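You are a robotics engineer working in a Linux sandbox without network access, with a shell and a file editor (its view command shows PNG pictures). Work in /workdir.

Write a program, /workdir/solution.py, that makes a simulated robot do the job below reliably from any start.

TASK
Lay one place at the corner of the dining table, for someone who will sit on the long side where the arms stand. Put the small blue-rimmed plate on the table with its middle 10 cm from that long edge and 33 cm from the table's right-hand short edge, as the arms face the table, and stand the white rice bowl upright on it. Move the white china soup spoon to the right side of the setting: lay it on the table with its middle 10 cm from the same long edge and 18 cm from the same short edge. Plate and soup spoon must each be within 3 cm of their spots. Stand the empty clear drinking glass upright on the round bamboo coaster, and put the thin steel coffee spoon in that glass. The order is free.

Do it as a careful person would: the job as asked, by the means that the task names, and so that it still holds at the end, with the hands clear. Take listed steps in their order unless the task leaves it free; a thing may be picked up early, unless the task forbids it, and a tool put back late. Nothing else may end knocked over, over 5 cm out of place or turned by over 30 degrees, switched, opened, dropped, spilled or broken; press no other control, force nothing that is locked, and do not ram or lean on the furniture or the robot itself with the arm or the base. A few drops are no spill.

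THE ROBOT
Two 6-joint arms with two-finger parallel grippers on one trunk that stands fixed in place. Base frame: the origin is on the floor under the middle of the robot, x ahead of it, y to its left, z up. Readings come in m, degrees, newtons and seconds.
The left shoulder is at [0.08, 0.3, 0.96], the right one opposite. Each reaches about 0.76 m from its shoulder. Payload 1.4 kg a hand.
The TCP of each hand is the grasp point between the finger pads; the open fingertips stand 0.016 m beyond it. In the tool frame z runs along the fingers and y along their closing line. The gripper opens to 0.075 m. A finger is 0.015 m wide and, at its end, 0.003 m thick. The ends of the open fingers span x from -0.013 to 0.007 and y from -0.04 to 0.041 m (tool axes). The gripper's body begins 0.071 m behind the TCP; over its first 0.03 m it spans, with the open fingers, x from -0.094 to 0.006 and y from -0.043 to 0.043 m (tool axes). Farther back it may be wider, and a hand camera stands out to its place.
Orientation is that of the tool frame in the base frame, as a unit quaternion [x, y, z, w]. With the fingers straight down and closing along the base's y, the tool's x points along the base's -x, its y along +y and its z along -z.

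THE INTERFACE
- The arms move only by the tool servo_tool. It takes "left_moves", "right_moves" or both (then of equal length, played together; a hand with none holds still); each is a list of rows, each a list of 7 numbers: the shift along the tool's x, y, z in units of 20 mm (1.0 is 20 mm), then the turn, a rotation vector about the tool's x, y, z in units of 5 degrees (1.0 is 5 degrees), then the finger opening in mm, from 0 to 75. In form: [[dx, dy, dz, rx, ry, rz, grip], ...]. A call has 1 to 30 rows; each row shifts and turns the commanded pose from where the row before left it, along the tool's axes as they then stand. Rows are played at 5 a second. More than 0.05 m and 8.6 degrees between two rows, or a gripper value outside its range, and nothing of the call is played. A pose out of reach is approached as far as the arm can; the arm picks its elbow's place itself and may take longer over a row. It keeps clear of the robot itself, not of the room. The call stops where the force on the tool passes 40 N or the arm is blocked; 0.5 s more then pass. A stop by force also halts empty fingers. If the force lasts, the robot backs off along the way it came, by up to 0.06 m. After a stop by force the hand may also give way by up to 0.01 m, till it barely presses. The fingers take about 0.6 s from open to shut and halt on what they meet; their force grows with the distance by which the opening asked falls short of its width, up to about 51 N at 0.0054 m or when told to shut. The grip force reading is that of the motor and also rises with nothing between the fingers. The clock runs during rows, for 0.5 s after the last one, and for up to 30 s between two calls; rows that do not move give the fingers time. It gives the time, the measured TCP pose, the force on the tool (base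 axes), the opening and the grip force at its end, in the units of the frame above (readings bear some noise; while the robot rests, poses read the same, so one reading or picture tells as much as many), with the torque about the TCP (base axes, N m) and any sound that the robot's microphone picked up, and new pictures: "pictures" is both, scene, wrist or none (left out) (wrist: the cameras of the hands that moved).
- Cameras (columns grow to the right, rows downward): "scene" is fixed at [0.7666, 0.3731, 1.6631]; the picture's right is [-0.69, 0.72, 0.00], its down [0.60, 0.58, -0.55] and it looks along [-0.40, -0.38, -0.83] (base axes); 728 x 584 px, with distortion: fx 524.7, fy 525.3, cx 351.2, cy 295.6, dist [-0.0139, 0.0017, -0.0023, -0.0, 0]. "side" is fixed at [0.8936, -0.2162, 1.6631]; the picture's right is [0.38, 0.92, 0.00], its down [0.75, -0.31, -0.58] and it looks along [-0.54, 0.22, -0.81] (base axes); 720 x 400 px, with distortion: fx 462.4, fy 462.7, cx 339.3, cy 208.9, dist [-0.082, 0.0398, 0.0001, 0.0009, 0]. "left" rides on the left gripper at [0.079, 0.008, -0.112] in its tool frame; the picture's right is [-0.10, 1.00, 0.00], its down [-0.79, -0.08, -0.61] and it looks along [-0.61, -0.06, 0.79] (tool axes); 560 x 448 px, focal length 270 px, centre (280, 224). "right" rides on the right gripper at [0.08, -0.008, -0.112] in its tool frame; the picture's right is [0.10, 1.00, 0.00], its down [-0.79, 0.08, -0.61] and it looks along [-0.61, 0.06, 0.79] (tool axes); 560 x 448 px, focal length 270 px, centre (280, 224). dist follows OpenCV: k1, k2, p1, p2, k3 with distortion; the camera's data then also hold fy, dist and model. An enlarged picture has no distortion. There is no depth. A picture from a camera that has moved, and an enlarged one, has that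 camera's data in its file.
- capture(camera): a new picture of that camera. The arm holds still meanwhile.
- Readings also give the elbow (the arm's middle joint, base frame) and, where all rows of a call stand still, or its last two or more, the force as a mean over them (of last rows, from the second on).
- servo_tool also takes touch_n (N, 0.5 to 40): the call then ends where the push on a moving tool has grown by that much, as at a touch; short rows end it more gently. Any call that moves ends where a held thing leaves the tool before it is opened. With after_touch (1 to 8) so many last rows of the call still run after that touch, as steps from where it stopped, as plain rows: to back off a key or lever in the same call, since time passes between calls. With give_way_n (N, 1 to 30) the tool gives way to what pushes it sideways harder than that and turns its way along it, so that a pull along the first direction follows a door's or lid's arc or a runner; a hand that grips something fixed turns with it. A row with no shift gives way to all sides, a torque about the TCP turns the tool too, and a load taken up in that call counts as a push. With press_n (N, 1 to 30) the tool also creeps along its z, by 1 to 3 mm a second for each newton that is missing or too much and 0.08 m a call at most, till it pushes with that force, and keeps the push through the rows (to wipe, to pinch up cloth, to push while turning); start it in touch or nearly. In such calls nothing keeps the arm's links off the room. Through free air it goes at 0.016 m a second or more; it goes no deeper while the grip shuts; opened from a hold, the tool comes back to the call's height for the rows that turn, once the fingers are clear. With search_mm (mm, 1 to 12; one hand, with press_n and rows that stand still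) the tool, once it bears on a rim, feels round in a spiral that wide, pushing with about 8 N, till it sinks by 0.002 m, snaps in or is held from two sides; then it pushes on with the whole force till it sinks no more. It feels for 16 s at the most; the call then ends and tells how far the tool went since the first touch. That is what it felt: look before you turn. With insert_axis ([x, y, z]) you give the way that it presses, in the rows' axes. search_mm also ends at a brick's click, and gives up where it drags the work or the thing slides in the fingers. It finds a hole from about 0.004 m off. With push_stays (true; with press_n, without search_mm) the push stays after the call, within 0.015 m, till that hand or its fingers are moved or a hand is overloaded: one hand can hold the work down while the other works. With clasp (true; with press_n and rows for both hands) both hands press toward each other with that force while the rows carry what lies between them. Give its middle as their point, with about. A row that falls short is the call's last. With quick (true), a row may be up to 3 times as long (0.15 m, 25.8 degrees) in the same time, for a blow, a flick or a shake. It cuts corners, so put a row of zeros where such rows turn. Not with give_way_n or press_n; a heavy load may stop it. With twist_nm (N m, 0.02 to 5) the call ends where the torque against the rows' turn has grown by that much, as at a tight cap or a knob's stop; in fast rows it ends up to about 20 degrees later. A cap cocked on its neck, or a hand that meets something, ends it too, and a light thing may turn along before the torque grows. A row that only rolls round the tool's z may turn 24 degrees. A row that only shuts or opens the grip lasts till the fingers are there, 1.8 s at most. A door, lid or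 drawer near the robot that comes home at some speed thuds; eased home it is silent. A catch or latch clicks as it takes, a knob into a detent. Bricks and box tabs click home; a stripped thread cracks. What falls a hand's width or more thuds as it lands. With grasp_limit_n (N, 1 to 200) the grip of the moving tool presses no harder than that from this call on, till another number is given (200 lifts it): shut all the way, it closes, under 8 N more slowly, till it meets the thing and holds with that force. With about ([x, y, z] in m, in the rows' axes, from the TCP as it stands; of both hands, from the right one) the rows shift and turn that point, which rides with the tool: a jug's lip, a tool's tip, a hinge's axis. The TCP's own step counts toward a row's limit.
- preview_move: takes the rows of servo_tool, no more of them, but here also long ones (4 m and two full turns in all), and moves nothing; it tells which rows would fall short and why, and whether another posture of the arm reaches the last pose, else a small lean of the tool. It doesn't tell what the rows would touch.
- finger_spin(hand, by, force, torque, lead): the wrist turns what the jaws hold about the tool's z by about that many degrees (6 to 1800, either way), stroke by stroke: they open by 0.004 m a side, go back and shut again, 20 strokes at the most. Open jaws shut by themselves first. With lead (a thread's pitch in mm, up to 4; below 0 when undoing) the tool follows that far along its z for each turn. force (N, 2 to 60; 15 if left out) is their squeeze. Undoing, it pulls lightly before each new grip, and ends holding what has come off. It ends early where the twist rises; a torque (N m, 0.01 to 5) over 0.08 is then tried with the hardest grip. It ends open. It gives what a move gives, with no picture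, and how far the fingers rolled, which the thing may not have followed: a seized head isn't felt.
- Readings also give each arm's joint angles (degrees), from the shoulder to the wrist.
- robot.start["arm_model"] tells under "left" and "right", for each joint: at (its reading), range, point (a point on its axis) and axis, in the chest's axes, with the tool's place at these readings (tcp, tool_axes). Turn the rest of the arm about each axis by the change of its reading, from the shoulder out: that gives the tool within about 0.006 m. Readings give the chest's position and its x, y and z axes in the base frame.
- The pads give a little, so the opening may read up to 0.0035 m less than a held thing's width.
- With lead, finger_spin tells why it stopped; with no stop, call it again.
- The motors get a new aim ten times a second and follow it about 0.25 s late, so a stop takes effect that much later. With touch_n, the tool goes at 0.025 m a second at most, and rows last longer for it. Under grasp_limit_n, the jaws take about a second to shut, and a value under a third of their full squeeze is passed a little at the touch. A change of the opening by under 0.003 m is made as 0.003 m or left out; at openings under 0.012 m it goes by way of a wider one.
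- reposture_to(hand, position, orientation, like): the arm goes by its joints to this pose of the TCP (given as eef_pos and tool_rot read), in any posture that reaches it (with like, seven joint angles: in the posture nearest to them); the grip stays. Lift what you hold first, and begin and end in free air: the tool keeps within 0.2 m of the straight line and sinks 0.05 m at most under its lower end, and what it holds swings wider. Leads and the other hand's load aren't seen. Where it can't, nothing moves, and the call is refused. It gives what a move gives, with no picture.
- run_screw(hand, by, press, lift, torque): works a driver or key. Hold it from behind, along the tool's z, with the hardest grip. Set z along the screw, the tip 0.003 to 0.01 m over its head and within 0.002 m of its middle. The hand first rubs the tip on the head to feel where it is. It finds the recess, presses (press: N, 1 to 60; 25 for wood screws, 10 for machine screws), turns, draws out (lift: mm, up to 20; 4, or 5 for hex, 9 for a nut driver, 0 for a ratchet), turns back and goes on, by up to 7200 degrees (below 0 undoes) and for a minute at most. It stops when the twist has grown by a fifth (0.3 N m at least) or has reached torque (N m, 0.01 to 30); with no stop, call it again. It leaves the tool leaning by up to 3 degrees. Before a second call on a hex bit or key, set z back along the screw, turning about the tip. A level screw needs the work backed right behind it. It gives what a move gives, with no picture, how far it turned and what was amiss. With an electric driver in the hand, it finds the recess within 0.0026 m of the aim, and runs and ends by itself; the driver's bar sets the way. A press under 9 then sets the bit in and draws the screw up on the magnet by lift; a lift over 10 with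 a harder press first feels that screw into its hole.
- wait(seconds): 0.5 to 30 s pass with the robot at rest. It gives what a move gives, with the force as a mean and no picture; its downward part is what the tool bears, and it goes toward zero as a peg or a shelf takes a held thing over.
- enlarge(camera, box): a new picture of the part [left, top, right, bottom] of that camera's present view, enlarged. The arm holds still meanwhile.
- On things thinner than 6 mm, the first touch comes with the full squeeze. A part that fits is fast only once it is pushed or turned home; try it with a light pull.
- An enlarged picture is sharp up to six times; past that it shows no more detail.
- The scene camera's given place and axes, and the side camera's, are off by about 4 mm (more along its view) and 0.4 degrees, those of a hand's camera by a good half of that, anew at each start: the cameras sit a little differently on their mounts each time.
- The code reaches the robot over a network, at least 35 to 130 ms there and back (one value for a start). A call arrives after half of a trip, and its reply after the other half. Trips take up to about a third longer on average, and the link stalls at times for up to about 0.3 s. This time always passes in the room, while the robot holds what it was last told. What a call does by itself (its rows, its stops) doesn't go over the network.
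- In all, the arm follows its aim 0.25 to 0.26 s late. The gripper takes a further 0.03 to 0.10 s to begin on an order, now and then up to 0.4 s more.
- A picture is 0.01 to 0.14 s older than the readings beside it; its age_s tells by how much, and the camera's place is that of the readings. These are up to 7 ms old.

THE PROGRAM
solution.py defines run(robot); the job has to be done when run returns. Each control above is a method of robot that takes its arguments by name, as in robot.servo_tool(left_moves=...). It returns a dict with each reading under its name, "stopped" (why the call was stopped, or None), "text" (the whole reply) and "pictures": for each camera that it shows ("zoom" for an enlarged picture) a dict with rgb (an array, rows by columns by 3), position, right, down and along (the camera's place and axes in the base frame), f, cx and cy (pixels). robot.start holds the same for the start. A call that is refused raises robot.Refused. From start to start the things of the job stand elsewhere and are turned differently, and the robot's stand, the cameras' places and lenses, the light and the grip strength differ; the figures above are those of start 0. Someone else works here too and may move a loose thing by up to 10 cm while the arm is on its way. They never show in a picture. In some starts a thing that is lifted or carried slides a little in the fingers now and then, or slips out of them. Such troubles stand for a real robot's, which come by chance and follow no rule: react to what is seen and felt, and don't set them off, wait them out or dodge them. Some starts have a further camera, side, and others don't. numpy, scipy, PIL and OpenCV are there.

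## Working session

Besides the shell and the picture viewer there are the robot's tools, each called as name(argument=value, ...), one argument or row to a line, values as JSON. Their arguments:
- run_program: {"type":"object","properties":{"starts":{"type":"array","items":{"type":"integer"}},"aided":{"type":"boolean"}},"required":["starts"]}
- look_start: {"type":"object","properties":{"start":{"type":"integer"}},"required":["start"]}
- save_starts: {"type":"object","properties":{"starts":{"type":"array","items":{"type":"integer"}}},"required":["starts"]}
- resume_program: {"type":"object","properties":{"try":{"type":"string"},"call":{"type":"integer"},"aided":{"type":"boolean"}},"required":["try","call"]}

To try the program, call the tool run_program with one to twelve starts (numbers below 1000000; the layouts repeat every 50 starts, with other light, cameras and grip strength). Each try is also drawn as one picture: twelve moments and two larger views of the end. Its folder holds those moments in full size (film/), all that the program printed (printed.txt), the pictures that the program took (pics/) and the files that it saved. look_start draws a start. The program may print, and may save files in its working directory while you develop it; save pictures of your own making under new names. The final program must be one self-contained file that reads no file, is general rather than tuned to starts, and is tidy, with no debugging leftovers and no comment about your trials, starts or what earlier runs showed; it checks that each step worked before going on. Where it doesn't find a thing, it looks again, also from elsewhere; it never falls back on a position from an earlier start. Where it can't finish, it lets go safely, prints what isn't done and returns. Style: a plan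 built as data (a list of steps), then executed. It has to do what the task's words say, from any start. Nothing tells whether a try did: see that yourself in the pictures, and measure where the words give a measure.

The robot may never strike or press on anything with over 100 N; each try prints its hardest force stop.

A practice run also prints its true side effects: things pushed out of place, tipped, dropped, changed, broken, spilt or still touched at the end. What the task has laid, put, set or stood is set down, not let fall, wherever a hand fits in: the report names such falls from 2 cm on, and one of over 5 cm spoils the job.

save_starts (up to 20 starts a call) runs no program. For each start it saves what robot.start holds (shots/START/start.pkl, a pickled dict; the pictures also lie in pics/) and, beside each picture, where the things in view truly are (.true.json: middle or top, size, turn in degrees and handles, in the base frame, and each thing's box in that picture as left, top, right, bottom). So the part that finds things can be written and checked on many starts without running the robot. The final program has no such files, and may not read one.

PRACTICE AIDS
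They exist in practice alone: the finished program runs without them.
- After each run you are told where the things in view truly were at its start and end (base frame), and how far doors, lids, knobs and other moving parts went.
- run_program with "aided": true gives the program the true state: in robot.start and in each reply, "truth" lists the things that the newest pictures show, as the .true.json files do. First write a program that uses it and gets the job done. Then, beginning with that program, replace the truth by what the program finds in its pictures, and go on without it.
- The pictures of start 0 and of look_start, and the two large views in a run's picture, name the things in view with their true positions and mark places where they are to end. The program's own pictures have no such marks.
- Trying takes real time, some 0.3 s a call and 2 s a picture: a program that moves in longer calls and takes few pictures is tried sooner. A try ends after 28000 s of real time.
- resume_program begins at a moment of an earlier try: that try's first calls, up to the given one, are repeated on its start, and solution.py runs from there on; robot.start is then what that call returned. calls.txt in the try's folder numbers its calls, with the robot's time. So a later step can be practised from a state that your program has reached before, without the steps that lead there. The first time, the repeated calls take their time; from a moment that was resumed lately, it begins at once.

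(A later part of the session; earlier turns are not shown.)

```bash
cd /workdir && cat parts/1_base.py parts/2_view.py parts/3_things.py
```

```text
import itertools
from collections import Counter
from dataclasses import dataclass
from functools import cached_property

import cv2
import numpy as np
from scipy.fft import fft2, ifft2
from scipy.optimize import least_squares
from scipy.spatial.transform import Rotation

# The table: its height, and its tile joints (first one from each edge, then their pitch).
TABLE_HEIGHT = 0.76
FIRST_JOINT, TILE_PITCH = 0.12, 0.195
WORK_AREA = ((-0.02, 0.33), (-0.02, 0.85))
UP = np.array([0.0, 0.0, 1.0])


class Trouble(Exception):
    """A part of the work could not be carried through."""


# ---------------------------------------------------------------------------------------------
# Geometry. Poses are 4 x 4 matrices, single or stacked.
# ---------------------------------------------------------------------------------------------

def pose(position=(0, 0, 0), rotation=np.eye(3)):
    position, rotation = np.asarray(position, float), np.asarray(rotation, float)
    out = np.zeros(np.broadcast_shapes(position.shape[:-1], rotation.shape[:-2]) + (4, 4))
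    out[..., :3, :3], out[..., :3, 3], out[..., 3, 3] = rotation, position, 1
    return out


def rotation(vector):
    vector = np.asarray(vector, float)
    return Rotation.from_rotvec(vector.reshape(-1, 3)).as_matrix().reshape(vector.shape + (3,))


def turn(axis, degrees):
    return rotation(np.radians(degrees)[..., None] * np.eye(3)["xyz".index(axis)])


def aimed(azimuth, tilt, roll=0):
    """The tool's axes with its fingers tilted from straight down toward the azimuth, then rolled."""
    return turn("z", azimuth) @ turn("y", 180 - tilt) @ turn("z", roll)


def rotation_between(a, b):
    """The rotation vector, in the common frame, that turns pose a's axes into pose b's."""
    return Rotation.from_matrix(b[..., :3, :3] @ np.swapaxes(a[..., :3, :3], -1, -2)).as_rotvec()


def difference(a, b):
    """The change that nudges pose a into pose b."""
    return np.concatenate([(b - a)[..., :3, 3], rotation_between(a, b)], -1)


def nudged(base, change):
    """The pose shifted by change[:3] and turned about its own origin by change[3:]."""
    change = np.asarray(change, float)
    return pose(base[..., :3, 3] + change[..., :3], rotation(change[..., 3:]) @ base[..., :3, :3])


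def shifted(base, shift):
    return pose(base[..., :3, 3] + shift, base[..., :3, :3])


def place(poses, points):
    """Points (m, 3) of a body at each of the poses."""
    return points @ np.swapaxes(poses[..., :3, :3], -1, -2) + poses[..., None, :3, 3]


def inverse(poses):
    return np.linalg.inv(poses)


def heading(vector):
    return np.degrees(np.arctan2(vector[..., 1], vector[..., 0]))


def length(vector):
    return np.linalg.norm(vector, axis=-1)


def unit(vector):
    return vector / (length(vector)[..., None] + 1e-12)


def lattice(*axes):
    return np.stack(np.meshgrid(*axes, indexing="ij"), -1).reshape(-1, len(axes))


def nearest_rotation(matrix):
    u, _, v = np.linalg.svd(np.asarray(matrix, float))
    return u @ v


def polyline(corners, spacing):
    corners = np.asarray(corners, float)
    legs = [np.linspace(a, b, int(np.ceil(length(b - a) / spacing)), endpoint=False)
            for a, b in zip(corners, corners[1:])]
    return np.vstack(legs + [corners[-1:]])


def ring(radius, z, count=48, start=0, end=360):
    angle = np.radians(np.linspace(start, end, count + 1))
    return np.c_[np.c_[np.cos(angle), np.sin(angle)] * radius, np.full(count + 1, z)]


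# ---------------------------------------------------------------------------------------------
# Pictures, and where they were taken from
# ---------------------------------------------------------------------------------------------

CHANNELS = {
    "white": lambda rgb: rgb.min(-1),
    "grey": lambda rgb: rgb.mean(-1),
    "blue": lambda rgb: rgb[..., 2] - rgb[..., 0],
    "orange": lambda rgb: rgb[..., 0] - rgb[..., 2],
    "joint": lambda rgb: rgb[..., 0] - 0.7 * rgb[..., 1] - 0.3 * rgb[..., 2],
}


def camera_pose(picture):
    axes = np.transpose([picture["right"], picture["down"], picture["along"]])
    return pose(picture["position"], nearest_rotation(axes))


def sample(image, pixels):
    """The image's values at the pixels (..., 2); zero outside it."""
    flat = np.clip(pixels, -9, 9999).astype(np.float32).reshape(-1, 2)
    rows = np.resize(flat, (-(-len(flat) // 1024), 1024, 2))
    values = cv2.remap(image, rows, None, cv2.INTER_LINEAR)
    return values.reshape((-1,) + image.shape[2:])[:len(flat)].reshape(pixels.shape[:-1] + image.shape[2:])


def edge_field(image, blur, contrast):
    """The image's gradient, saturating towards length 1 above the contrast (levels a pixel)."""
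    smooth = cv2.GaussianBlur(image, (0, 0), blur)
    gradient = np.dstack([cv2.Sobel(smooth, cv2.CV_32F, 1, 0), cv2.Sobel(smooth, cv2.CV_32F, 0, 1)]) / 8
    return gradient / np.sqrt((gradient ** 2).sum(-1, keepdims=True) + contrast ** 2)


class View:
    """An undistorted picture with the pose of its camera."""

    def __init__(self, picture, where):
        self.pose = where
        self.focal = np.array([picture["f"], picture.get("fy", picture["f"])])
        self.centre = np.array([picture["cx"], picture["cy"]]) - 0.5
        self.rgb = picture["rgb"].astype(np.float32)
        self.clear = np.ones(self.rgb.shape[:2], np.float32)
        if "dist" in picture:
            lens = np.diag([*self.focal, 1.0])
            lens[:2, 2] = self.centre
            self.rgb, self.clear = (cv2.undistort(image, lens, np.array(picture["dist"], float))
                                    for image in (self.rgb, self.clear))
            self.clear = cv2.erode(np.floor(self.clear + 0.01), np.ones((7, 7)))
        self._edges = {}

    def pixels(self, points, where=None):
        where = self.pose if where is None else where
        local = (points - where[..., None, :3, 3]) @ where[..., :3, :3]
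        return local[..., :2] / np.maximum(local[..., 2:], 1e-4) * self.focal + self.centre

    def distance(self, point):
        return length(point - self.pose[:3, 3])

    def hide(self, points):
        """Leaves out the part of the picture that a body with these corners covers."""
        hull = cv2.convexHull(np.clip(self.pixels(points), -5000, 5000).astype(np.int32))
        cv2.fillConvexPoly(self.clear, hull, 0)
        cv2.polylines(self.clear, [hull], True, 0, 7)

    def edges(self, channel, blur, contrast):
        key = channel, blur, contrast
        if key not in self._edges:
            self._edges[key] = edge_field(CHANNELS[channel](self.rgb), blur, contrast) * self.clear[..., None]
        return self._edges[key]

    def top_view(self, image, xs, ys, z):
        """The image as it lies on the level plane at height z; rows follow x, columns y."""
        return sample(image, self.pixels(lattice(xs, ys, [z]))).reshape(len(xs), len(ys), *image.shape[2:])

    @cached_property
    def joints(self):
        """How much each pixel looks like a thin orange tile joint."""
        orange = cv2.GaussianBlur(CHANNELS["joint"](self.rgb), (0, 0), 0.8)
        disc = cv2.getStructuringElement(cv2.MORPH_ELLIPSE, (15, 15))
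        return cv2.morphologyEx(orange, cv2.MORPH_TOPHAT, disc) * self.clear


def joint_lines():
    """Points on the tile joints of the table's near part, and the joints' directions there."""
    places = FIRST_JOINT + TILE_PITCH * np.arange(6)
    long = lattice(places[:3], np.arange(0.006, 1.1, 0.007), [0])
    short = lattice(np.arange(0.006, 0.56, 0.007), places, [0])
    return np.vstack([long, short]), np.repeat([[0, 1, 0], [1, 0, 0]], [len(long), len(short)], axis=0)


def find_corner(views):
    """The table's near right corner (x, y), from views whose poses are in the base frame."""
    step = 0.002
    xs, ys = np.arange(0.1, 1.0, step), np.arange(-0.8, 0.7, step)
    joints, borders = np.zeros((2, len(xs), len(ys))), np.zeros((2, len(xs), len(ys)))
    for view in views:
        seen = cv2.erode(np.floor(view.top_view(view.clear, xs, ys, TABLE_HEIGHT) + 0.01), np.ones((9, 9)))
        ridge = np.clip(view.top_view(view.joints, xs, ys, TABLE_HEIGHT) / 25, 0, 1)
        warmth = edge_field(view.top_view(CHANNELS["orange"](view.rgb), xs, ys, TABLE_HEIGHT), 2, 2)
        for axis, along in enumerate([(41, 1), (1, 41)]):
            line = cv2.blur(ridge * seen, along)
            joints[axis] += line - cv2.blur(line, (15, 15))
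            borders[axis] += warmth[..., 1 - axis] * seen

    def beyond(image, axis, reach):
        """At each cell, the mean of the image from there on along the axis."""
        size = (int(reach / step), 1) if axis else (1, int(reach / step))
        return cv2.blur(image, size, anchor=(0, 0), borderType=cv2.BORDER_CONSTANT)

    score = 0
    for axis, reach in enumerate([0.7, 0.3]):
        lines = cv2.GaussianBlur(beyond(joints[axis], 1 - axis, reach), (0, 0), 1.5)
        score = score + beyond(borders[axis], 1 - axis, reach)
        for k in range(-1, 2 + axis):
            offset = round((FIRST_JOINT + k * TILE_PITCH) / step)
            score = score + np.roll(lines, -offset, axis) * (1 if k >= 0 else -1)
    i, j = np.unravel_index(score[:len(xs) // 2, :len(ys) // 2].argmax(), (len(xs) // 2, len(ys) // 2))
    return np.array([xs[i], ys[j]])


def register(view, spread, farthest):
    """Fits the view's pose to the tile joints up to a distance.

    spread is the covariance of the present pose's error. Returns the change of the pose, the
    covariance that remains and the number of joint points that fit.
    """
    points, directions = joint_lines()
    margin, distance = np.abs(view.pixels(points) - view.centre) - view.centre, view.distance(points)
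    keep = (margin < 30).all(1) & (distance > 0.07) & (distance < farthest)
    points, directions, distance = points[keep], directions[keep], distance[keep]
    if len(points) < 2:
        return np.zeros(6), spread, 0
    first, root = view.pose, np.linalg.cholesky(spread)

    guesses = np.random.default_rng(0).normal(0, 1.3, (8000, 6)) @ root.T
    ridge = cv2.GaussianBlur(np.clip(view.joints - 8, 0, 20), (0, 0), 3)
    change = guesses[np.argmax(sample(ridge, view.pixels(points[::2], nudged(first, guesses))) @ (1 / distance[::2]))]

    def misfit(change):
        return ((view.pixels(points[found], nudged(first, change)) - seen) * normals[found]).sum(1)

    def residuals(change):
        error = misfit(change)
        return np.r_[np.sign(error) * scale * np.sqrt(np.log1p((error / scale) ** 2)), np.linalg.solve(root, change)]

    for span in (10, 5, 3):
        now = nudged(first, change)
        pixels = view.pixels(points, now)
        normals = unit(view.pixels(points + 1e-3 * directions, now) - pixels)[:, ::-1] * [-1, 1]
        steps = np.arange(-span - 5, span + 5.1, 0.5)
        across = pixels[:, None] + steps[:, None] * normals[:, None]
        profiles = sample(view.joints, across)
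        best = np.where(np.abs(steps) <= span, profiles, 0).argmax(1)
        peak = profiles[np.arange(len(points)), best]
        found = (peak > 14) & (sample(view.clear, across).min(1) > 0.5)
        weights = np.maximum(profiles - peak[:, None] / 2, 0) * (np.abs(steps - steps[best, None]) <= 6)
        offsets = weights[found] @ steps / weights[found].sum(1)
        seen, scale = pixels[found] + offsets[:, None] * normals[found], max(0.5, span / 8)
        solution = least_squares(residuals, change, x_scale=np.sqrt(np.diag(spread)))
        change = solution.x
    return change, inverse(solution.jac.T @ solution.jac), int((np.abs(misfit(change)) < 1).sum())


def fixed_views(pictures, corner):
    """Views of the fixed cameras in the table frame, each fitted to the tile joints."""
    views = {}
    for name, picture in pictures.items():
        view = views[name] = View(picture, pose([*-corner, -TABLE_HEIGHT]) @ camera_pose(picture))
        view.pose = nudged(view.pose, register(view, np.diag([0.008] * 3 + [0.01] * 3) ** 2, 3.0)[0])
    return views


# ---------------------------------------------------------------------------------------------
# The things, and finding them. A thing's frame lies on the table under its middle; a spoon's
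# x runs from the handle to the bowl.
# ---------------------------------------------------------------------------------------------

@dataclass
class Stroke:
    """A piece of outline, anticlockwise from above. The channel rises inward (sign 1), falls
    inward (-1) or just changes (0)."""
    points: np.ndarray
    channel: str
    sign: int = 1
    weight: float = 1.0


@dataclass
class Shape:
    outline: list
    level: float                 # height of the outline's most telling part
    columns: np.ndarray          # the room it takes: upright cylinders (x, y, radius, top)
    headings: tuple = (0,)       # the ways it can be turned that look different
    contrast: float = 10.0
    sure: float = 0.5            # the match from which one picture counts as showing it
    faces_camera: bool = False   # the outline is a silhouette, given for a camera along x
    foot: float = 0.0            # the radius that it stands on
    floor: float = 0.0           # the height at which it bears another thing

    @property
    def round(self):
        return len(self.headings) == 1


def spoon_shape(handle, bowl, **rest):
    """handle: stations (x, half width, z); bowl: (x, half length, half width, z)."""
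    side = polyline(handle, 0.004)
    oval = ring(bowl[1:3], bowl[3], 20, -160, 160) + [bowl[0], 0, 0]
    spine = polyline(handle, 0.012)
    columns = [(x, 0, half, z) for x, half, z in spine]
    columns += [(bowl[0] + k * (bowl[1] - bowl[2]), 0, bowl[2], bowl[3]) for k in (-1, 1)]
    return Shape([Stroke(np.vstack([side[::-1], side * [1, -1, 1]]), "white", weight=1.5), Stroke(oval, "white")],
                 columns=np.array(columns), headings=tuple(range(0, 360, 4)), **rest)


PLATE_RADIUS, PLATE_RIM = 0.080, 0.021
BOWL_RADIUS, BOWL_RIM = 0.055, 0.056
GLASS_RADIUS, GLASS_FOOT, GLASS_FLOOR, GLASS_RIM = 0.036, 0.0295, 0.008, 0.085
COASTER_RADIUS, COASTER_TOP = 0.047, 0.006
GLASS_SIDE = polyline([ring(GLASS_FOOT, 0.004, 1, 84)[0], ring(GLASS_RADIUS, GLASS_RIM - 0.004, 1, 84)[0]], 0.006)

SHAPES = {
    "plate": Shape(
        [Stroke(ring(0.0742, 0.019), "blue", -1), Stroke(ring(0.0742, 0.019), "white"),
         Stroke(ring(PLATE_RADIUS, PLATE_RIM), "white")],
        PLATE_RIM, np.array([(0, 0, PLATE_RADIUS, PLATE_RIM)]), sure=0.28, foot=0.05, floor=0.008),
    "bowl": Shape(
        [Stroke(ring(BOWL_RADIUS, BOWL_RIM), "white")],
        BOWL_RIM, np.array([(0, 0, BOWL_RADIUS, BOWL_RIM)]), sure=0.4, foot=0.033),
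    "coaster": Shape(
        [Stroke(ring(COASTER_RADIUS - 0.001, COASTER_TOP - 0.001), "orange")],
        COASTER_TOP, np.array([(0, 0, COASTER_RADIUS, COASTER_TOP)]), sure=0.28, floor=COASTER_TOP),
    "glass": Shape(
        [Stroke(ring(GLASS_RADIUS, GLASS_RIM), "grey", 0, 2.0),
         Stroke(GLASS_SIDE, "grey", 0, 0.6), Stroke(GLASS_SIDE * [1, -1, 1], "grey", 0, 0.6),
         Stroke(ring(GLASS_FOOT, 0.002, 14, -70, 70), "grey", 0, 0.3)],
        GLASS_RIM, np.array([(0, 0, GLASS_RADIUS, GLASS_RIM)]), contrast=4.0, sure=0.25, faces_camera=True,
        foot=GLASS_FOOT, floor=GLASS_FLOOR),
    "soup spoon": spoon_shape(
        [(-0.068, 0.0066, 0.0025), (-0.047, 0.0082, 0.0066), (-0.005, 0.0046, 0.0184), (0.011, 0.0046, 0.0125)],
        (0.039, 0.028, 0.020, 0.012), level=0.012, sure=0.55),
    "coffee spoon": spoon_shape(
        [(-0.075, 0.0035, 0.003), (-0.050, 0.0041, 0.0065), (0.025, 0.0025, 0.0103), (0.044, 0.0023, 0.0065)],
        (0.059, 0.0157, 0.011, 0.005), level=0.007, sure=0.5),
}
# The upper part of the coffee spoon's handle, along z from the spoon's tip, whichever way it is rolled.
HANDLE = Shape([Stroke(polyline([(0, side, 0.08), (0, side, 0.148)], 0.003), "grey", 0) for side in (-0.003, 0.003)],
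               0, None, contrast=2.0, sure=0.24, faces_camera=True)


def match(shape, view, poses, blur=1):
    """How well the view shows the outline at each pose (at most 1), and the part of it in sight."""
    toward = place(inverse(poses), view.pose[None, :3, 3])[:, 0]
    if shape.faces_camera:
        poses = poses @ pose(rotation=turn("z", heading(toward)))
    score = in_sight = 0
    for stroke in shape.outline:
        pixels = view.pixels(place(poses, stroke.points))
        middles, legs = (pixels[:, 1:] + pixels[:, :-1]) / 2, np.diff(pixels, axis=1)
        legs /= length(legs)[..., None] + 1e-9
        edges = sample(view.edges(stroke.channel, blur, shape.contrast), middles)
        across = edges[..., 0] * legs[..., 1] - edges[..., 1] * legs[..., 0]
        if stroke.sign:
            fit = stroke.sign * across * np.sign(toward[:, 2:])
        else:
            fit = across ** 2 - (edges * legs).sum(-1) ** 2
        score = score + stroke.weight * fit.mean(1)
        in_sight = in_sight + stroke.weight * sample(view.clear, middles).mean(1)
    total = sum(stroke.weight for stroke in shape.outline)
    return score / total, in_sight / total


def best_fit(shape, views, start, vary, steps):
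    """Searches round the start, in ever finer steps (m). vary(pose, step) gives the poses to try."""
    for step in steps:
        poses = vary(start, step)
        total = 0
        for view in views:
            step_in_pixels = step * view.focal[0] / view.distance(start[:3, 3])
            total = total + match(shape, view, poses, 1 if step_in_pixels < 2 else 2 if step_in_pixels < 4 else 3)[0]
        start = poses[np.argmax(total)]
    return start


def refine(shape, views, start, steps=(0.002, 0.0008, 0.0003)):
    """The best fitting pose near the start for a thing that stands on a level surface."""
    reach = np.arange(-3, 4)
    changes = lattice(reach, reach, [0], [0], [0], [0] if shape.round else 15 * reach)
    return best_fit(shape, views, start, lambda at, step: nudged(at, changes * step), steps)


def evidence(shape, views, where):
    """The match in each of the views that has enough of the outline in sight, best first."""
    results = [np.ravel(match(shape, view, where[None])) for view in views]
    return sorted((score / max(in_sight, 0.6) for score, in_sight in results if in_sight > 0.3), reverse=True)


def sighting(shape, views, expected):
    """The thing's pose, if one of the views shows it within millimetres of the expected one."""
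    where = refine(shape, views, expected)
    return where if max(evidence(shape, views, where), default=0) > shape.sure else None


def proposals(shape, views, z, count):
    """The likeliest poses in the whole work area, from top views at the outline's level."""
    step, half = 0.002, 45
    xs, ys = (np.arange(low - half * step, high + half * step, step) for low, high in WORK_AREA)
    strokes = [stroke for stroke in shape.outline if np.ptp(stroke.points[:, 2]) < 0.02
               and abs(stroke.points[:, 2].mean() - shape.level) < 0.01]

    def as_complex(vectors, sign):
        numbers = vectors[..., 0] + 1j * vectors[..., 1]
        return sign * numbers if sign else numbers ** 2

    spectra = []
    for stroke in strokes:
        total = 0
        for view in views:
            top = view.top_view(CHANNELS[stroke.channel](view.rgb), xs, ys, z + shape.level)
            clear = cv2.erode(view.top_view(view.clear, xs, ys, z + shape.level), np.ones((5, 5)))
            total = total + as_complex(edge_field(top, 0.9, shape.contrast)[..., ::-1], stroke.sign) * clear
        spectra.append(fft2(total.astype(np.complex64)))
    scores = []
    for angle in shape.headings:
        product = 0
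        for stroke, spectrum in zip(strokes, spectra):
            points = polyline(stroke.points @ turn("z", angle).T, step / 2)[:, :2]
            legs = np.diff(points, axis=0)
            inward = legs[:, ::-1] * [-1, 1] / length(legs)[:, None]
            kernel = np.zeros(spectrum.shape, np.complex64)
            np.add.at(kernel, tuple(np.round(points[1:] / step).astype(int).T),
                      as_complex(inward, abs(stroke.sign)) * stroke.weight / len(legs))
            product = product + spectrum * fft2(kernel).conj()
        scores.append(ifft2(product).real[half:-half, half:-half])
    best, which = np.max(scores, 0), np.argmax(scores, 0)
    peaks = np.argwhere(best == cv2.dilate(best, np.ones((9, 9))))
    peaks = peaks[np.argsort(-best[tuple(peaks.T)])[:count]]
    return [pose([xs[i + half], ys[j + half], z], turn("z", shape.headings[which[i, j]])) for i, j in peaks]


def leaning_match(views, glass):
    """The best match of a handle that stands on the glass's floor and leans on its rim, and its pose."""
    rims, tips = lattice(np.arange(360), np.arange(-0.028, -0.015, 0.002)).T
    leans = np.degrees(np.arctan2(GLASS_RADIUS - 0.003 - tips, GLASS_RIM - GLASS_FLOOR))
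    poses = glass @ pose(rotation=turn("z", rims)) @ pose(np.outer(tips, [1, 0, 0]) + GLASS_FLOOR * UP, turn("y", leans))
    scores, in_sight = np.sum([match(HANDLE, view, poses) for view in views], 0)
    scores /= in_sight + 0.5
    return scores.max(), poses[scores.argmax()]
```

```bash
cd /workdir && cat parts/4_linkage.py parts/5_hand.py parts/6_arm.py
```

```text
# ---------------------------------------------------------------------------------------------
# An arm's joints. Their angles are in radians.
# ---------------------------------------------------------------------------------------------

JOINTS = [0, 1, 3, 4, 5, 6]
LEAST_BEND = np.radians(12)
# The beam that the arms stand on: its middle, from the chest, and half its size.
BEAM_MIDDLE, BEAM_HALF = np.array([0.04, 0, -0.128]), np.array([0.121, 0.43, 0.03])


def spin(axis, angles):
    return rotation(np.asarray(angles)[..., None] * axis)


def turned(rotations, vectors):
    return (rotations @ vectors[..., None])[..., 0]


def angle_about(axis, a, b):
    return np.arctan2(np.cross(a, b) @ axis, (a * b).sum(-1) - (a @ axis) * (b @ axis))


class Linkage:
    """The arm as its motors know it: a yaw joint, three pitch joints, wrist yaw and roll."""

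    def __init__(self, model, chest):
        self.axes = unit(np.array(model["axis"])[JOINTS]) @ chest[:3, :3].T
        self.points = place(chest, np.array(model["point"])[JOINTS])
        self.home = np.radians(model["at"])[JOINTS]
        self.limits = np.radians(model["range"])[JOINTS].T
        self.tcp = chest @ pose(model["tcp"], nearest_rotation(np.transpose(model["tool_axes"])))
        self.bend = angle_about(self.axes[1], *np.diff(self.points[1:4], axis=0))
        self.limits[0, 2] = max(self.limits[0, 2], self.home[2] - self.bend + LEAST_BEND)
        self.beam = chest[:3, 3] + BEAM_MIDDLE
        # What could meet the beam (link, point, room it needs): the wrist, the camera and the gripper's body.
        on_hand = place(self.tcp, np.array([(0.08, 0, -0.112), (-0.094, 0.043, -0.1), (-0.094, -0.043, -0.1)]))
        self.bulges = [(2, self.points[3], 0.052), (3, self.points[4], 0.068), *zip([5] * 3, on_hand, (0.04, 0.02, 0.02))]

    def motions(self, angles):
        """How each link has moved from its home."""
        turns = rotation((angles - self.home)[..., None] * self.axes)
        own = pose(self.points - turned(turns, self.points), turns)
        return list(itertools.accumulate(np.moveaxis(own, -3, 0), np.matmul))

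    def tool(self, angles):
        return self.motions(angles)[-1] @ self.tcp

    def solve(self, tools):
        """The joint angles for the tool poses; for one out of reach, the elbow is past its limit."""
        (yaw, pitch, _, _, swing, roll), (base, shoulder, elbow, hinge, _, hub) = self.axes, self.points
        wrist = hub + roll * ((self.points[4] - hub) @ roll)
        motion = tools @ inverse(self.tcp)
        reach = place(motion, wrist[None])[..., 0, :] - base
        yawed = angle_about(yaw, wrist - base, reach)
        back = spin(yaw, -yawed)
        rest = back @ motion[..., :3, :3]
        fingers = rest @ roll
        pitched = angle_about(pitch, swing, np.cross(pitch, fingers) * (swing @ np.cross(pitch, roll)))
        swung = angle_about(swing, roll, turned(spin(pitch, -pitched), fingers))
        rolled = angle_about(roll, swing, spin(swing, -swung) @ spin(pitch, -pitched) @ rest @ swing)
        span = turned(back, reach) + base - spin(pitch, pitched) @ (wrist - hinge) - shoulder
        upper, fore = elbow - shoulder, hinge - elbow
        cosine = (length(span) ** 2 - upper @ upper - fore @ fore) / (2 * length(upper) * length(fore))
        bent = np.arccos(np.clip(cosine, -1, 1)) - self.bend
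        raised = angle_about(pitch, upper + spin(pitch, bent) @ fore, span)
        return self.home + np.stack([yawed, raised, bent, pitched - raised - bent, swung, rolled], -1)

    def margin(self, angles):
        """How far the joints can turn before they meet their limits, or the arm the beam."""
        margin = np.minimum(angles - self.limits[0], self.limits[1] - angles).min(-1)
        motions = self.motions(angles)
        for link, point, room in self.bulges:
            outside = np.abs(place(motions[link], point[None])[..., 0, :] - self.beam) - BEAM_HALF
            margin = np.minimum(margin, (length(np.maximum(outside, 0)) - room) / 0.15)
        return margin

    def levers(self, angles, point):
        """The torque on each joint for each newton that weighs on the point of the tool."""
        motions = np.stack(self.motions(angles), -3)
        axes = turned(motions[..., :3, :3], self.axes)
        hubs = turned(motions[..., :3, :3], self.points) + motions[..., :3, 3]
        return np.cross(axes, place(self.tool(angles), point[None]) - hubs) @ -UP


# ---------------------------------------------------------------------------------------------
# The hand's shape, in the tool frame
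# ---------------------------------------------------------------------------------------------

FULLY_OPEN = 0.075
FINGERTIP = 0.016
# Cross-sections of a finger: (z, x of its slanted back, thickness). Its front is at x = 0.005.
FINGER = np.array([(FINGERTIP, -0.004, 0.003), (0.004, -0.016, 0.005), (-0.013, -0.029, 0.009),
                   (-0.035, -0.047, 0.018), (-0.057, -0.090, 0.024), (-0.068, -0.090, 0.025)])
FINGER_FRONT = 0.005
BODY = lattice(np.linspace(-0.094, 0.006, 5), np.linspace(-0.043, 0.043, 5), [-0.071, -0.101])
# An open fingertip as the hand's camera sees it.
FINGER_OUTLINE = polyline([(-0.033, 0, -0.019), (-0.016, 0, 0.004), (-0.004, 0, 0.0145), (0.005, 0.0017, 0.0153),
                           (0.005, 0.0035, 0.0113), (0.005, 0.009, -0.013), (0.005, 0.0185, -0.035)],
                          0.002) + [0, FULLY_OPEN / 2, 0]
FINGERS = Shape([Stroke(FINGER_OUTLINE[::-1], "grey"), Stroke(FINGER_OUTLINE * [1, -1, 1], "grey")], 0, None)


def finger_points(opening):
    """Points along the edges of the two fingers."""
    edges = [polyline([(x, y, z) for x, y, z in np.broadcast(back, side, FINGER[:, 0])], 0.012)
             for back in (FINGER_FRONT, FINGER[:, 1]) for side in (0, FINGER[:, 2])]
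    finger = np.vstack(edges) + [0, opening / 2, 0]
    return finger, finger * [1, -1, 1]


def balls(points, radius):
    return np.c_[points, np.broadcast_to(radius, len(points))]


def hand_balls(opening, camera):
    """Balls (x, y, z, radius) that outline the fingers, the body, the wrist and the camera."""
    return np.vstack([
        balls(np.vstack([*finger_points(opening), BODY]), 0),
        balls(lattice([-0.044], [0], np.arange(-0.12, -0.23, -0.025)), 0.036),
        balls(polyline([(0, 0, camera[2]), camera], 0.015), 0.008),
        balls([camera], 0.02)])


def fit_mount(view):
    """The camera's true place on the hand, from a view of the open fingers in the tool frame."""
    shifts = lattice(*[np.arange(-4, 5)] * 3) * [1, 1, 2] @ view.pose[:3, :3].T
    fingers = best_fit(FINGERS, [view], pose(), lambda at, step: shifted(at, shifts * step), (0.0012, 0.0005, 0.0002))
    return inverse(fingers) @ view.pose


# ---------------------------------------------------------------------------------------------
# Moving an arm, and learning from its camera where the hand truly is
# ---------------------------------------------------------------------------------------------

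FRICTION = np.radians([0.32, 0.67, 0.45, 0.36, 0.35, 0.33])    # how far a joint stays behind its aim
BACKLASH = np.radians([0.09, 0.04, 0.03, 0.02, 0.05, 0.03])    # the part of that which no reading shows
STIFFNESS = np.array([80, 80, 80, 10, 10, 10])                 # N m a radian
# Likely size of an arm's errors: joint offsets, place and turn of its base and of its camera.
ERROR_SIZES = np.r_[np.radians([1, 1, 1, 2.5, 2.5, 2.5]), [0.008] * 3, [0.012] * 3, [0.0007] * 3, [0.005] * 3]
UNEXPLAINED = np.diag([0.0008] * 3 + [0.002] * 3) ** 2
SLOW, STEADY, BRISK = 0.008, 0.018, 0.03                       # metres a row
ROWS_A_CALL = 30


@dataclass
class Load:
    """What a hand is at: the thing, the grip's number, the hand's pose in the thing's frame, where
    the thing came from and how much of its weight the hand bears."""
    name: str
    grip: int
    hand: np.ndarray
    origin: np.ndarray
    weight: float = 0.0


class Arm:
    """Takes and gives true poses of the hand in the table frame."""

    def __init__(self, robot, side, to_table):
        start = robot.start
        self.robot, self.side, self.to_table = robot, side, to_table
        chest = to_table @ pose(start["chest position"], np.transpose(start["chest axes"]))
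        self.linkage = Linkage(start["arm_model"][side], chest)
        self.base = self.linkage.points[0]
        self.opening, self.load = FULLY_OPEN, None
        self.lead, self.sag = np.zeros(6), np.zeros(6)
        self.note(start)
        self.aim = self.angles

        picture = start["pictures"][side]
        self.mount = fit_mount(View(picture, inverse(self.linkage.tool(self.angles)) @ to_table @ camera_pose(picture)))
        self.errors, self.doubt = np.zeros(len(ERROR_SIZES)), np.diag(ERROR_SIZES ** 2)
        # The readings have the fingertips' place nearly right, however far off their direction is.
        slopes = self.slopes(self.hand_at)[:3]
        self.doubt -= self.doubt @ slopes.T @ inverse(slopes @ self.doubt @ slopes.T + 0.008 ** 2 * np.eye(3)) \
            @ slopes @ self.doubt

    def note(self, reply):
        tool = pose(reply[f"{self.side}_eef_pos"], Rotation.from_quat(reply[f"{self.side}_tool_rot"]).as_matrix())
        self.angles = self.linkage.solve(self.to_table @ tool) - BACKLASH * self.lead / FRICTION
        self.width = reply[f"{self.side}_gripper_width"]

    def footing(self, errors):
        return nudged(pose(self.base), errors[..., 6:12]) @ pose(-self.base)

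    def hand_at(self, angles, errors=None):
        errors = self.errors if errors is None else errors
        return self.footing(errors) @ self.linkage.tool(angles + errors[..., :6])

    def camera_at(self, angles, errors):
        return self.hand_at(angles, errors) @ nudged(pose(), errors[..., 12:]) @ self.mount

    def slopes(self, pose_at):
        """How the pose changes with each of the errors."""
        trials = self.errors + 1e-5 * np.eye(len(self.errors))
        return difference(pose_at(self.angles, self.errors), pose_at(self.angles, trials)).T / 1e-5

    @property
    def hand(self):
        return self.hand_at(self.angles)

    def angles_for(self, hands):
        return self.linkage.solve(inverse(self.footing(self.errors)) @ hands) - self.errors[:6]

    def margin(self, hands):
        return self.linkage.margin(self.angles_for(hands))

    def balls(self, opening):
        return hand_balls(opening, self.mount[:3, 3])

    def look(self):
        """A view from the hand. Its fit to the tile joints corrects the arm's errors (a Kalman step)."""
        picture = self.robot.capture(camera=self.side)["pictures"][self.side]
        view = View(picture, self.camera_at(self.angles, self.errors))
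        for part in (*finger_points(self.width), BODY):
            view.hide(place(self.hand, part))
        slopes = self.slopes(self.camera_at)
        spread = slopes @ self.doubt @ slopes.T + UNEXPLAINED
        change, remaining, fitting = register(view, spread, 0.6)
        if fitting >= 20:
            gain = self.doubt @ slopes.T @ inverse(spread)
            self.errors = self.errors + gain @ change
            self.doubt = self.doubt - gain @ (spread - remaining) @ gain.T
            view.pose = nudged(view.pose, change)
        return view

    def levers(self, angles):
        centre = place(inverse(self.load.hand), SHAPES[self.load.name].level / 2 * UP[None])[0]
        return self.linkage.levers(angles, centre)

    def droop(self, angles):
        """How far the weight in the hand pulls each joint from its aim."""
        return self.load.weight * self.levers(angles) / STIFFNESS if self.load else np.zeros(6)

    def send(self, rows, **options):
        reply = self.robot.servo_tool(**{f"{self.side}_moves": rows.tolist()}, **options)
        self.note(reply)
        if reply["stopped"]:
            self.aim, self.lead, self.sag = self.angles, np.zeros(6), np.zeros(6)
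            raise Trouble(reply["stopped"])
        if any("out of reach" in key for key in reply):
            self.aim = self.angles + self.lead + self.sag - self.droop(self.angles)
            raise Trouble(f"the {self.side} arm has fallen short")

    def play(self, aims, pace):
        """Moves the aim through the joint angles, easing in and out."""
        aims = np.vstack([self.aim, aims])
        tools = self.linkage.tool(aims)
        changes = difference(tools[:-1], tools[1:])
        effort = np.r_[0, np.cumsum(np.maximum(length(changes[:, :3]), 0.25 * length(changes[:, 3:])) / pace + 1e-9)]
        count = int(np.ceil(effort[-1])) + 2
        speeds = np.minimum(np.minimum(np.arange(count), np.arange(count)[::-1]) + 1, 3)
        marks = np.r_[0, np.cumsum(speeds)] / speeds.sum() * effort[-1]
        tools = self.linkage.tool(np.transpose([np.interp(marks, effort, joint) for joint in aims.T]))
        steps = difference(pose(), inverse(tools[:-1]) @ tools[1:])
        rows = np.c_[steps[:, :3] / 0.02, np.degrees(steps[:, 3:]) / 5, np.full(count, 1000 * self.opening)]
        for first in range(0, count, ROWS_A_CALL):
            self.send(rows[first:first + ROWS_A_CALL])
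        self.aim = aims[-1]

    def follow(self, path, pace):
        """Takes the arm along the joint angles, aiming each joint ahead by its friction."""
        leads = []
        for change in np.diff(path, axis=0, prepend=self.angles[None]):
            self.lead = np.clip(self.lead + 20 * change, -FRICTION, FRICTION)
            leads.append(self.lead)
        self.play(path + leads + self.sag - self.droop(path), pace)

    def path(self, start, goal, bulge=np.zeros(3)):
        """Joint angles that take the hand along a line or a bow; what is level stays so."""
        ends = self.angles_for(np.array([start, goal]))
        change = difference(start, goal)
        count = int((length(change[:3]) + 2 * length(bulge)) / 0.009 + np.abs(ends[1] - ends[0]).max() / 0.06) + 2
        phase = np.linspace(0, np.pi, count + 1)[:, None]
        share = (1 - np.cos(phase)) / 2
        axes = self.hand_at(ends[0] + share * (ends[1] - ends[0]))[:, :3, :3]
        if start[2, :3] @ goal[2, :3] > np.cos(np.radians(12)):
            upward = unit(start[2, :3] + share * (goal - start)[2, :3])
            axes = rotation(np.cross(turned(axes, upward), UP)) @ axes
        return self.angles_for(pose(start[:3, 3] + share * change[:3] + np.sin(phase) * bulge, axes))

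    def go(self, goal, pace=SLOW):
        path = self.path(self.hand, goal)
        if self.linkage.margin(path[-1]) < 0:
            raise Trouble(f"the {self.side} arm does not reach")
        self.follow(path[1:], pace)

    def settle(self, goal, within=0.0025):
        """Brings the hand to the goal in free air, making up for what still holds it off."""
        for _ in range(3):
            miss = difference(self.hand, goal)
            if length(miss[:3]) < within and length(miss[3:]) < np.radians(1.5):
                return
            lag = self.aim - self.angles - self.lead - self.sag + self.droop(self.angles)
            self.sag = self.sag + 0.6 * lag
            self.go(goal)

    def press(self, depth):
        """Aims the load lower, the way that the soft joints give, so that it is not dragged along
        what it stands on. Tells how far it has sunk."""
        before, levers = self.angles, self.levers(self.angles)
        give = levers / STIFFNESS
        self.follow((before + depth * give / (levers @ give))[None], SLOW)
        return levers @ (self.angles - before)

    def relax(self):
        """Stops pushing, and carrying weight, without moving."""
        self.lead, self.sag = np.zeros(6), np.zeros(6)
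        self.play(self.angles, SLOW)

    def grip(self, opening, **options):
        self.opening = opening
        self.send(np.array([[0] * 6 + [1000 * opening]] * 2, float), **options)
```

```bash
cd /workdir && cat parts/7_scene.py parts/8_planner.py
```

```text
# ---------------------------------------------------------------------------------------------
# What is known about the table
# ---------------------------------------------------------------------------------------------

SUPPORTS = {"glass": "coaster", "bowl": "plate"}
FARTHEST_SHIFT = 0.13
# Obstacles are upright cylinders (x, y, radius, top). Beyond the coaster, the table is
# taken by other things, and farther back by tall ones.
TABLE = np.array([(0, 0, 9, 0)])
FAR_SIDE = np.array([(9.297, 0.4, 9, 0.07), (9.42, 0.4, 9, 0.25)])
ANYTHING = np.array([(0, 0, 9, GLASS_RIM + COASTER_TOP)])


def on_end(where):
    return abs(where[2, 0]) > 0.5


def columns(name, where):
    own = SHAPES[name].columns
    tops = place(where, own[:, [0, 1, 3]])
    return np.c_[tops[:, :2], own[:, 2], tops[:, 2]]


def apart(a, b):
    return length((a - b)[..., :2, 3])


def surroundings(where, reach):
    return where[:3, 3] + lattice([-reach, reach], [-reach, reach], [0, 0.1])


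class Scene:
    """The arms, the fixed cameras and the things' poses, all in the table frame."""

    def __init__(self, robot):
        self.robot = robot
        pictures = {name: picture for name, picture in robot.start["pictures"].items() if name in ("scene", "side")}
        corner = find_corner([View(picture, camera_pose(picture)) for picture in pictures.values()])
        self.cameras = fixed_views(pictures, corner)
        self.arms = [Arm(robot, side, pose([*-corner, -TABLE_HEIGHT])) for side in ("left", "right")]
        self.things, self.tries = {}, Counter()

    def zoom(self, points=lattice([-0.01, 0.33], [-0.01, 0.78], [0, 0.1])):
        """New views from the fixed cameras, enlarged to just hold the points."""
        views = []
        for name, camera in self.cameras.items():
            pixels, size = camera.pixels(points), np.array(camera.clear.shape[::-1])
            low, high = np.clip(pixels.min(0), 0, size - 40), np.clip(pixels.max(0), 40, size)
            box = [int(value) for value in (*low, *high)]
            views.append(View(self.robot.enlarge(camera=name, box=box)["pictures"]["zoom"], camera.pose))
        return views

    def obstacles(self, *without):
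        """The room that the other things take. A spoon that stands in the glass goes with it."""
        return np.vstack([FAR_SIDE] + [columns(name, where) for name, where in self.things.items()
                                       if name not in without and not (on_end(where) and "glass" in without)])

    def forget(self, name):
        self.things = {other: where for other, where in self.things.items()
                       if other != name and not (on_end(where) and name == "glass")}

    def grounded(self, name, where):
        """The pose at the height of what lies under it."""
        support = SUPPORTS.get(name)
        on_it = support in self.things and apart(where, self.things[support]) < SHAPES[support].columns[0, 2]
        return pose([*where[:2, 3], SHAPES[support].floor if on_it else 0], where[:3, :3])

    def shows(self, name, views):
        """Whether one of the views shows the thing where it should be."""
        return sighting(SHAPES[name], views, self.things[name]) is not None

    def confirm(self, name, views):
        """The same, and the thing's pose is refined."""
        where = sighting(SHAPES[name], views, self.things[name])
        if where is not None:
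            self.things[name] = self.grounded(name, where)
        return where is not None

    def find(self, name, views):
        """The pose at which the views agree in showing the thing, or None."""
        shape = SHAPES[name]
        alike = [where for other, where in self.things.items() if other != name and not SHAPES[other].round]
        best, most = None, 0
        for guess in proposals(shape, views, 0, 6):
            where = refine(shape, views, self.grounded(name, guess))
            scores = evidence(shape, views, where)
            if not shape.round and any(apart(where, other) < 0.025 for other in alike):
                continue
            if sum(scores) > most and np.mean(scores[:2]) > shape.sure + 0.12:
                best, most = where, sum(scores)
        return best

    def seek_missing(self, views):
        for name in SHAPES:
            if name in self.things:
                continue
            where = self.find(name, views)
            if where is None and name == "coffee spoon" and "glass" in self.things:
                where = self.find_in_glass(views)
            if where is not None:
                self.things[name] = where

    def notice_moves(self, views):
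        """Raises Trouble if the views show a thing in a new place. A hidden one counts as unmoved."""
        for name, before in list(self.things.items()):
            if on_end(before) or self.confirm(name, views):
                continue
            where = self.find(name, views)
            if where is not None and apart(where, before) < FARTHEST_SHIFT:
                self.things[name] = where
                raise Trouble(f"the {name} has been moved")

    def find_in_glass(self, views):
        """The pose at which the views show the coffee spoon leaning in the glass, or None."""
        score, handle = leaning_match(views, pose(self.things["glass"][:3, 3]))
        return handle @ pose(0.075 * UP, turn("y", 90)) if score > HANDLE.sure else None


# ---------------------------------------------------------------------------------------------
# Choosing grips and routes
# ---------------------------------------------------------------------------------------------

@dataclass
class Grips:
    """The ways to hold a thing: poses of the hand in the thing's frame, each with its way out."""
    hands: np.ndarray
    exits: np.ndarray
    costs: np.ndarray
    opening: float               # on the way in and out
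    widths: tuple                # the least and the most that the opening reads on the thing
    squeeze: float
    weight: float
    press: float = 0.0           # how far the hand aims lower, so that its tips surely touch the table


def round_the_body():
    tilts = np.arange(35, 66, 5)
    hands = pose([-0.008, 0, 0.042], aimed(0, tilts))
    return hands, -0.07 * hands[:, :3, 2], np.abs(tilts - 48) / 30


def by_the_wall(point, slope, leans, way_out):
    """One finger on each face of the wall at -x, whose slope is given from the vertical."""
    leans, rolls = lattice(leans, [-90, 90]).T
    square = aimed(0, slope, rolls)
    return pose(point, square @ turn("y", -leans)) @ pose([0.004, 0, 0]), -way_out * square[:, :3, 2], np.abs(leans) / 40


def by_the_handle(points, tips):
    """Across a handle, at the first of the points if possible, with the fingertips at a height over the table."""
    choices, leans, ends = lattice(np.arange(len(points)), np.arange(-30, 56, 5), [0, 180]).T
    points, axes = np.array(points)[choices], aimed(ends, leans)
    beyond = (points[:, 2] - tips - FINGER_FRONT * np.abs(np.sin(np.radians(leans)))) / np.cos(np.radians(leans))
    hands = pose(points + (beyond - FINGERTIP)[:, None] * axes[:, :3, 2], axes)
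    return hands, np.tile(0.045 * UP, (len(hands), 1)), (leans / 50) ** 2 + 2 * choices


GRIPS = {
    "glass": Grips(*round_the_body(), FULLY_OPEN, (0.055, 0.0735), 25, 1.8),
    "plate": Grips(*by_the_wall([-0.0735, 0, 0.0185], 62, [0], 0.05), 0.015, (0.0005, 0.012), 200, 2.2),
    "bowl": Grips(*by_the_wall([-0.048, 0, 0.042], 20, np.arange(-15, 46, 15), 0.05), 0.024, (0.0005, 0.014), 200, 1.5),
    "soup spoon": Grips(*by_the_handle([(-0.012, 0, 0.013), (-0.04, 0, 0.006)], 0.003), 0.03, (0.004, 0.02), 200, 0.3),
    "coffee spoon": Grips(*by_the_handle([(-0.037, 0, 0.006), (0.01, 0, 0.008)], 0), 0.026, (0.001, 0.013), 200, 0.2, 0.003),
}
HOVER = 0.025
LEAST_GAP, EASY_GAP = 0.004, 0.02
LEAST_MARGIN, EASY_MARGIN = np.radians(3), np.radians(18)


@dataclass
class Places:
    """Poses that would do for a thing, what each costs, what it then stands on or in, and from
    how high it comes down."""
    poses: np.ndarray
    costs: np.ndarray
    support: str = None
    drop: float = HOVER


@dataclass
class Move:
    """One taking and putting: the grip's number, and the thing's poses."""
    cost: float
    name: str
    arm: Arm
    grip: int
    source: np.ndarray
    target: np.ndarray
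    places: Places


def thing_balls(name):
    own = SHAPES[name].columns
    if not SHAPES[name].round:
        return np.c_[own[:, :2], own[:, 3] - 0.002, np.minimum(own[:, 2], 0.012)]
    radius, top = own[0, 2:]
    foot = SHAPES[name].foot
    return balls(np.vstack([ring(radius, top, 24), ring((radius + foot) / 2, top / 2, 24), ring(foot, 0, 16),
                            ring(foot / 2, 0, 8)]), 0)


def gaps(body, poses, obstacles):
    """The room between the balls and each obstacle (first axis), for each of the body's poses."""
    x, y, z = np.moveaxis(place(poses, body[:, :3]).astype(np.float32), -1, 0)
    rooms = []
    for at_x, at_y, radius, top in obstacles.astype(np.float32):
        aside = np.sqrt((x - at_x) ** 2 + (y - at_y) ** 2) - radius
        rooms.append((np.maximum(aside, z - top) - body[:, 3]).min(-1))
    return np.array(rooms)


def gap(body, poses, obstacles):
    return gaps(body, poses, obstacles).min(0)


def penalty(value, least, easy):
    """Nothing from easy on, growing to 3 at least, and endless below that."""
    return np.where(value < least, np.inf, 3 * np.clip((easy - value) / (easy - least), 0, 1) ** 2)


def hold_costs(arm, name, poses, rise, obstacles):
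    """For the thing at each pose and each grip: the cost of being there, of the way out and of rising."""
    grips = GRIPS[name]
    hands = poses[:, None] @ grips.hands
    exits = turned(poses[:, None, :3, :3], grips.exits)
    stations = np.stack([hands, shifted(hands, exits / 2), shifted(hands, exits), shifted(hands, rise * UP)], 2)
    angles = arm.angles_for(stations.reshape(-1, 4, 4)).reshape(stations.shape[:3] + (6,))
    costs = penalty(arm.linkage.margin(angles).min(-1), LEAST_MARGIN, EASY_MARGIN)
    costs += 0.5 * (angles[..., 0, 4] - np.pi / 2) ** 2
    body = arm.balls(grips.opening)
    behind_fingers = body[body[:, 2] < FINGER[-2, 0]]
    usable = np.argwhere(np.isfinite(costs))
    for batch in np.array_split(usable, len(usable) // 300 + 1):
        index = tuple(batch.T)
        room = np.minimum(gap(body, stations[index], obstacles), gap(behind_fingers, stations[index], TABLE))
        costs[index] += penalty(room.min(-1), LEAST_GAP, EASY_GAP)
    return costs


def put_costs(scene, arm, name, places, ignored=()):
    room = gap(thing_balls(name), places.poses, scene.obstacles(name, places.support, *ignored))
    costs = hold_costs(arm, name, places.poses, places.drop, scene.obstacles(name, *ignored))
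    return costs + (places.costs + penalty(room, LEAST_GAP, EASY_GAP / 2))[:, None]


def turned_about(where, headings):
    return where @ pose(rotation=turn("z", np.asarray(headings, float)))


def best_move(scene, name, places, ignored=()):
    """The cheapest way for one hand to take the thing to one of the places, or None."""
    sources = turned_about(scene.things[name], np.arange(0, 360, 6) if SHAPES[name].round else [0])
    moves = []
    for arm in scene.arms:
        take = hold_costs(arm, name, sources, HOVER, scene.obstacles(name, *ignored))
        put = put_costs(scene, arm, name, places, ignored)
        totals = take.min(0) + put.min(0) + GRIPS[name].costs
        grip = np.argmin(totals + [0.3 * scene.tries[name, arm.side, k] for k in range(len(totals))])
        moves.append(Move(totals[grip], name, arm, grip, sources[take[:, grip].argmin()],
                          places.poses[put[:, grip].argmin()], places))
    best = min(moves, key=lambda move: move.cost)
    return best if np.isfinite(best.cost) else None


def spare_places(scene, name, own):
    """The thing's own place and free ones on the table, the nearer to that the cheaper."""
    x, y, headings = lattice([0.09, 0.13], np.arange(0.09, 0.66, 0.04), np.arange(0, 360, 20)).T
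    poses = pose(np.c_[x, y, np.zeros(len(x))], turn("z", headings))
    poses = np.vstack([own[None], poses[gap(thing_balls(name), poses, scene.obstacles(name)) > EASY_GAP]])
    return Places(poses, 2 * apart(poses, own))


def plan_move(scene, name, places):
    """The next move that brings the thing to the places: straight there, or by a spare place."""
    direct = best_move(scene, name, places)
    if direct and direct.cost < 3.5:
        return direct
    spare = spare_places(scene, name, scene.things[name])
    onward = np.min([hold_costs(arm, name, spare.poses, HOVER, scene.obstacles(name)) + GRIPS[name].costs
                     + put_costs(scene, arm, name, places).min(0) for arm in scene.arms], axis=(0, 2))
    spare.costs = spare.costs + onward + 1
    moves = [move for move in (direct, best_move(scene, name, spare)) if move]
    return min(moves, key=lambda move: move.cost, default=None)


def clear_the_way(scene, name, places):
    """A move that takes aside the thing which keeps the named one from the places, or None."""
    for other, where in scene.things.items():
        if other in (name, places.support) or other not in GRIPS or on_end(where):
            continue
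        wanted = best_move(scene, name, places, (other,))
        if wanted:
            spare = spare_places(scene, other, where)
            room = np.minimum(apart(spare.poses, wanted.source), apart(spare.poses, wanted.target))
            spare.costs = spare.costs + penalty(room, 0.15, 0.25)
            move = best_move(scene, other, spare)
            if move:
                return move
    return None


def route(arm, goal, obstacles):
    """Legs of joint angles to the goal: as low and straight as leaves enough room."""
    start, body = arm.hand, arm.balls(arm.opening)
    if arm.load:
        held = thing_balls(arm.load.name)
        body = np.vstack([body, balls(place(inverse(arm.load.hand), held[:, :3]), held[:, 3])])
    obstacles = np.vstack([obstacles, TABLE])
    at_ends = gaps(body, np.array([start, goal]), obstacles).min(1) - 0.002
    wanted, needed = np.minimum(at_ends, 0.015 if arm.load else 0.03), np.minimum(at_ends, LEAST_GAP)
    sideways, inward = unit(np.cross((goal - start)[:3, 3], UP)), unit((arm.base - start[:3, 3]) * [1, 1, 0])
    options = lattice([0, 0.015, 0.03, 0.05, 0.07, 0.1, 0.14, 0.2], np.arange(-0.15, 0.151, 0.03), [0, 0.07])
    best, least_lack = None, np.inf
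    for rise, bow, pull in options[np.argsort(np.abs(options) @ [5, 1, 2], kind="stable")]:
        height = min(start[2, 3], goal[2, 3]) + rise
        up, over = (shifted(end, max(0, height - end[2, 3]) * UP) for end in (start, goal))
        legs = [arm.path(*leg) for leg in ((start, up), (up, over, bow * sideways + pull * inward), (over, goal))
                if not np.allclose(*leg[:2])]
        angles = np.vstack(legs or [arm.angles])
        least_margin = min(np.radians(2), arm.linkage.margin(angles[[0, -1]]).min() - 1e-3)
        if arm.linkage.margin(angles).min() < least_margin:
            continue
        room = gaps(body, arm.hand_at(angles), obstacles).min(1)
        lack = (wanted - room).max()
        if lack <= 0:
            return legs
        if lack < least_lack and (room >= needed).all():
            best, least_lack = legs, lack
    if best is None:
        raise Trouble(f"no clear way for the {arm.side} hand")
    return best
```

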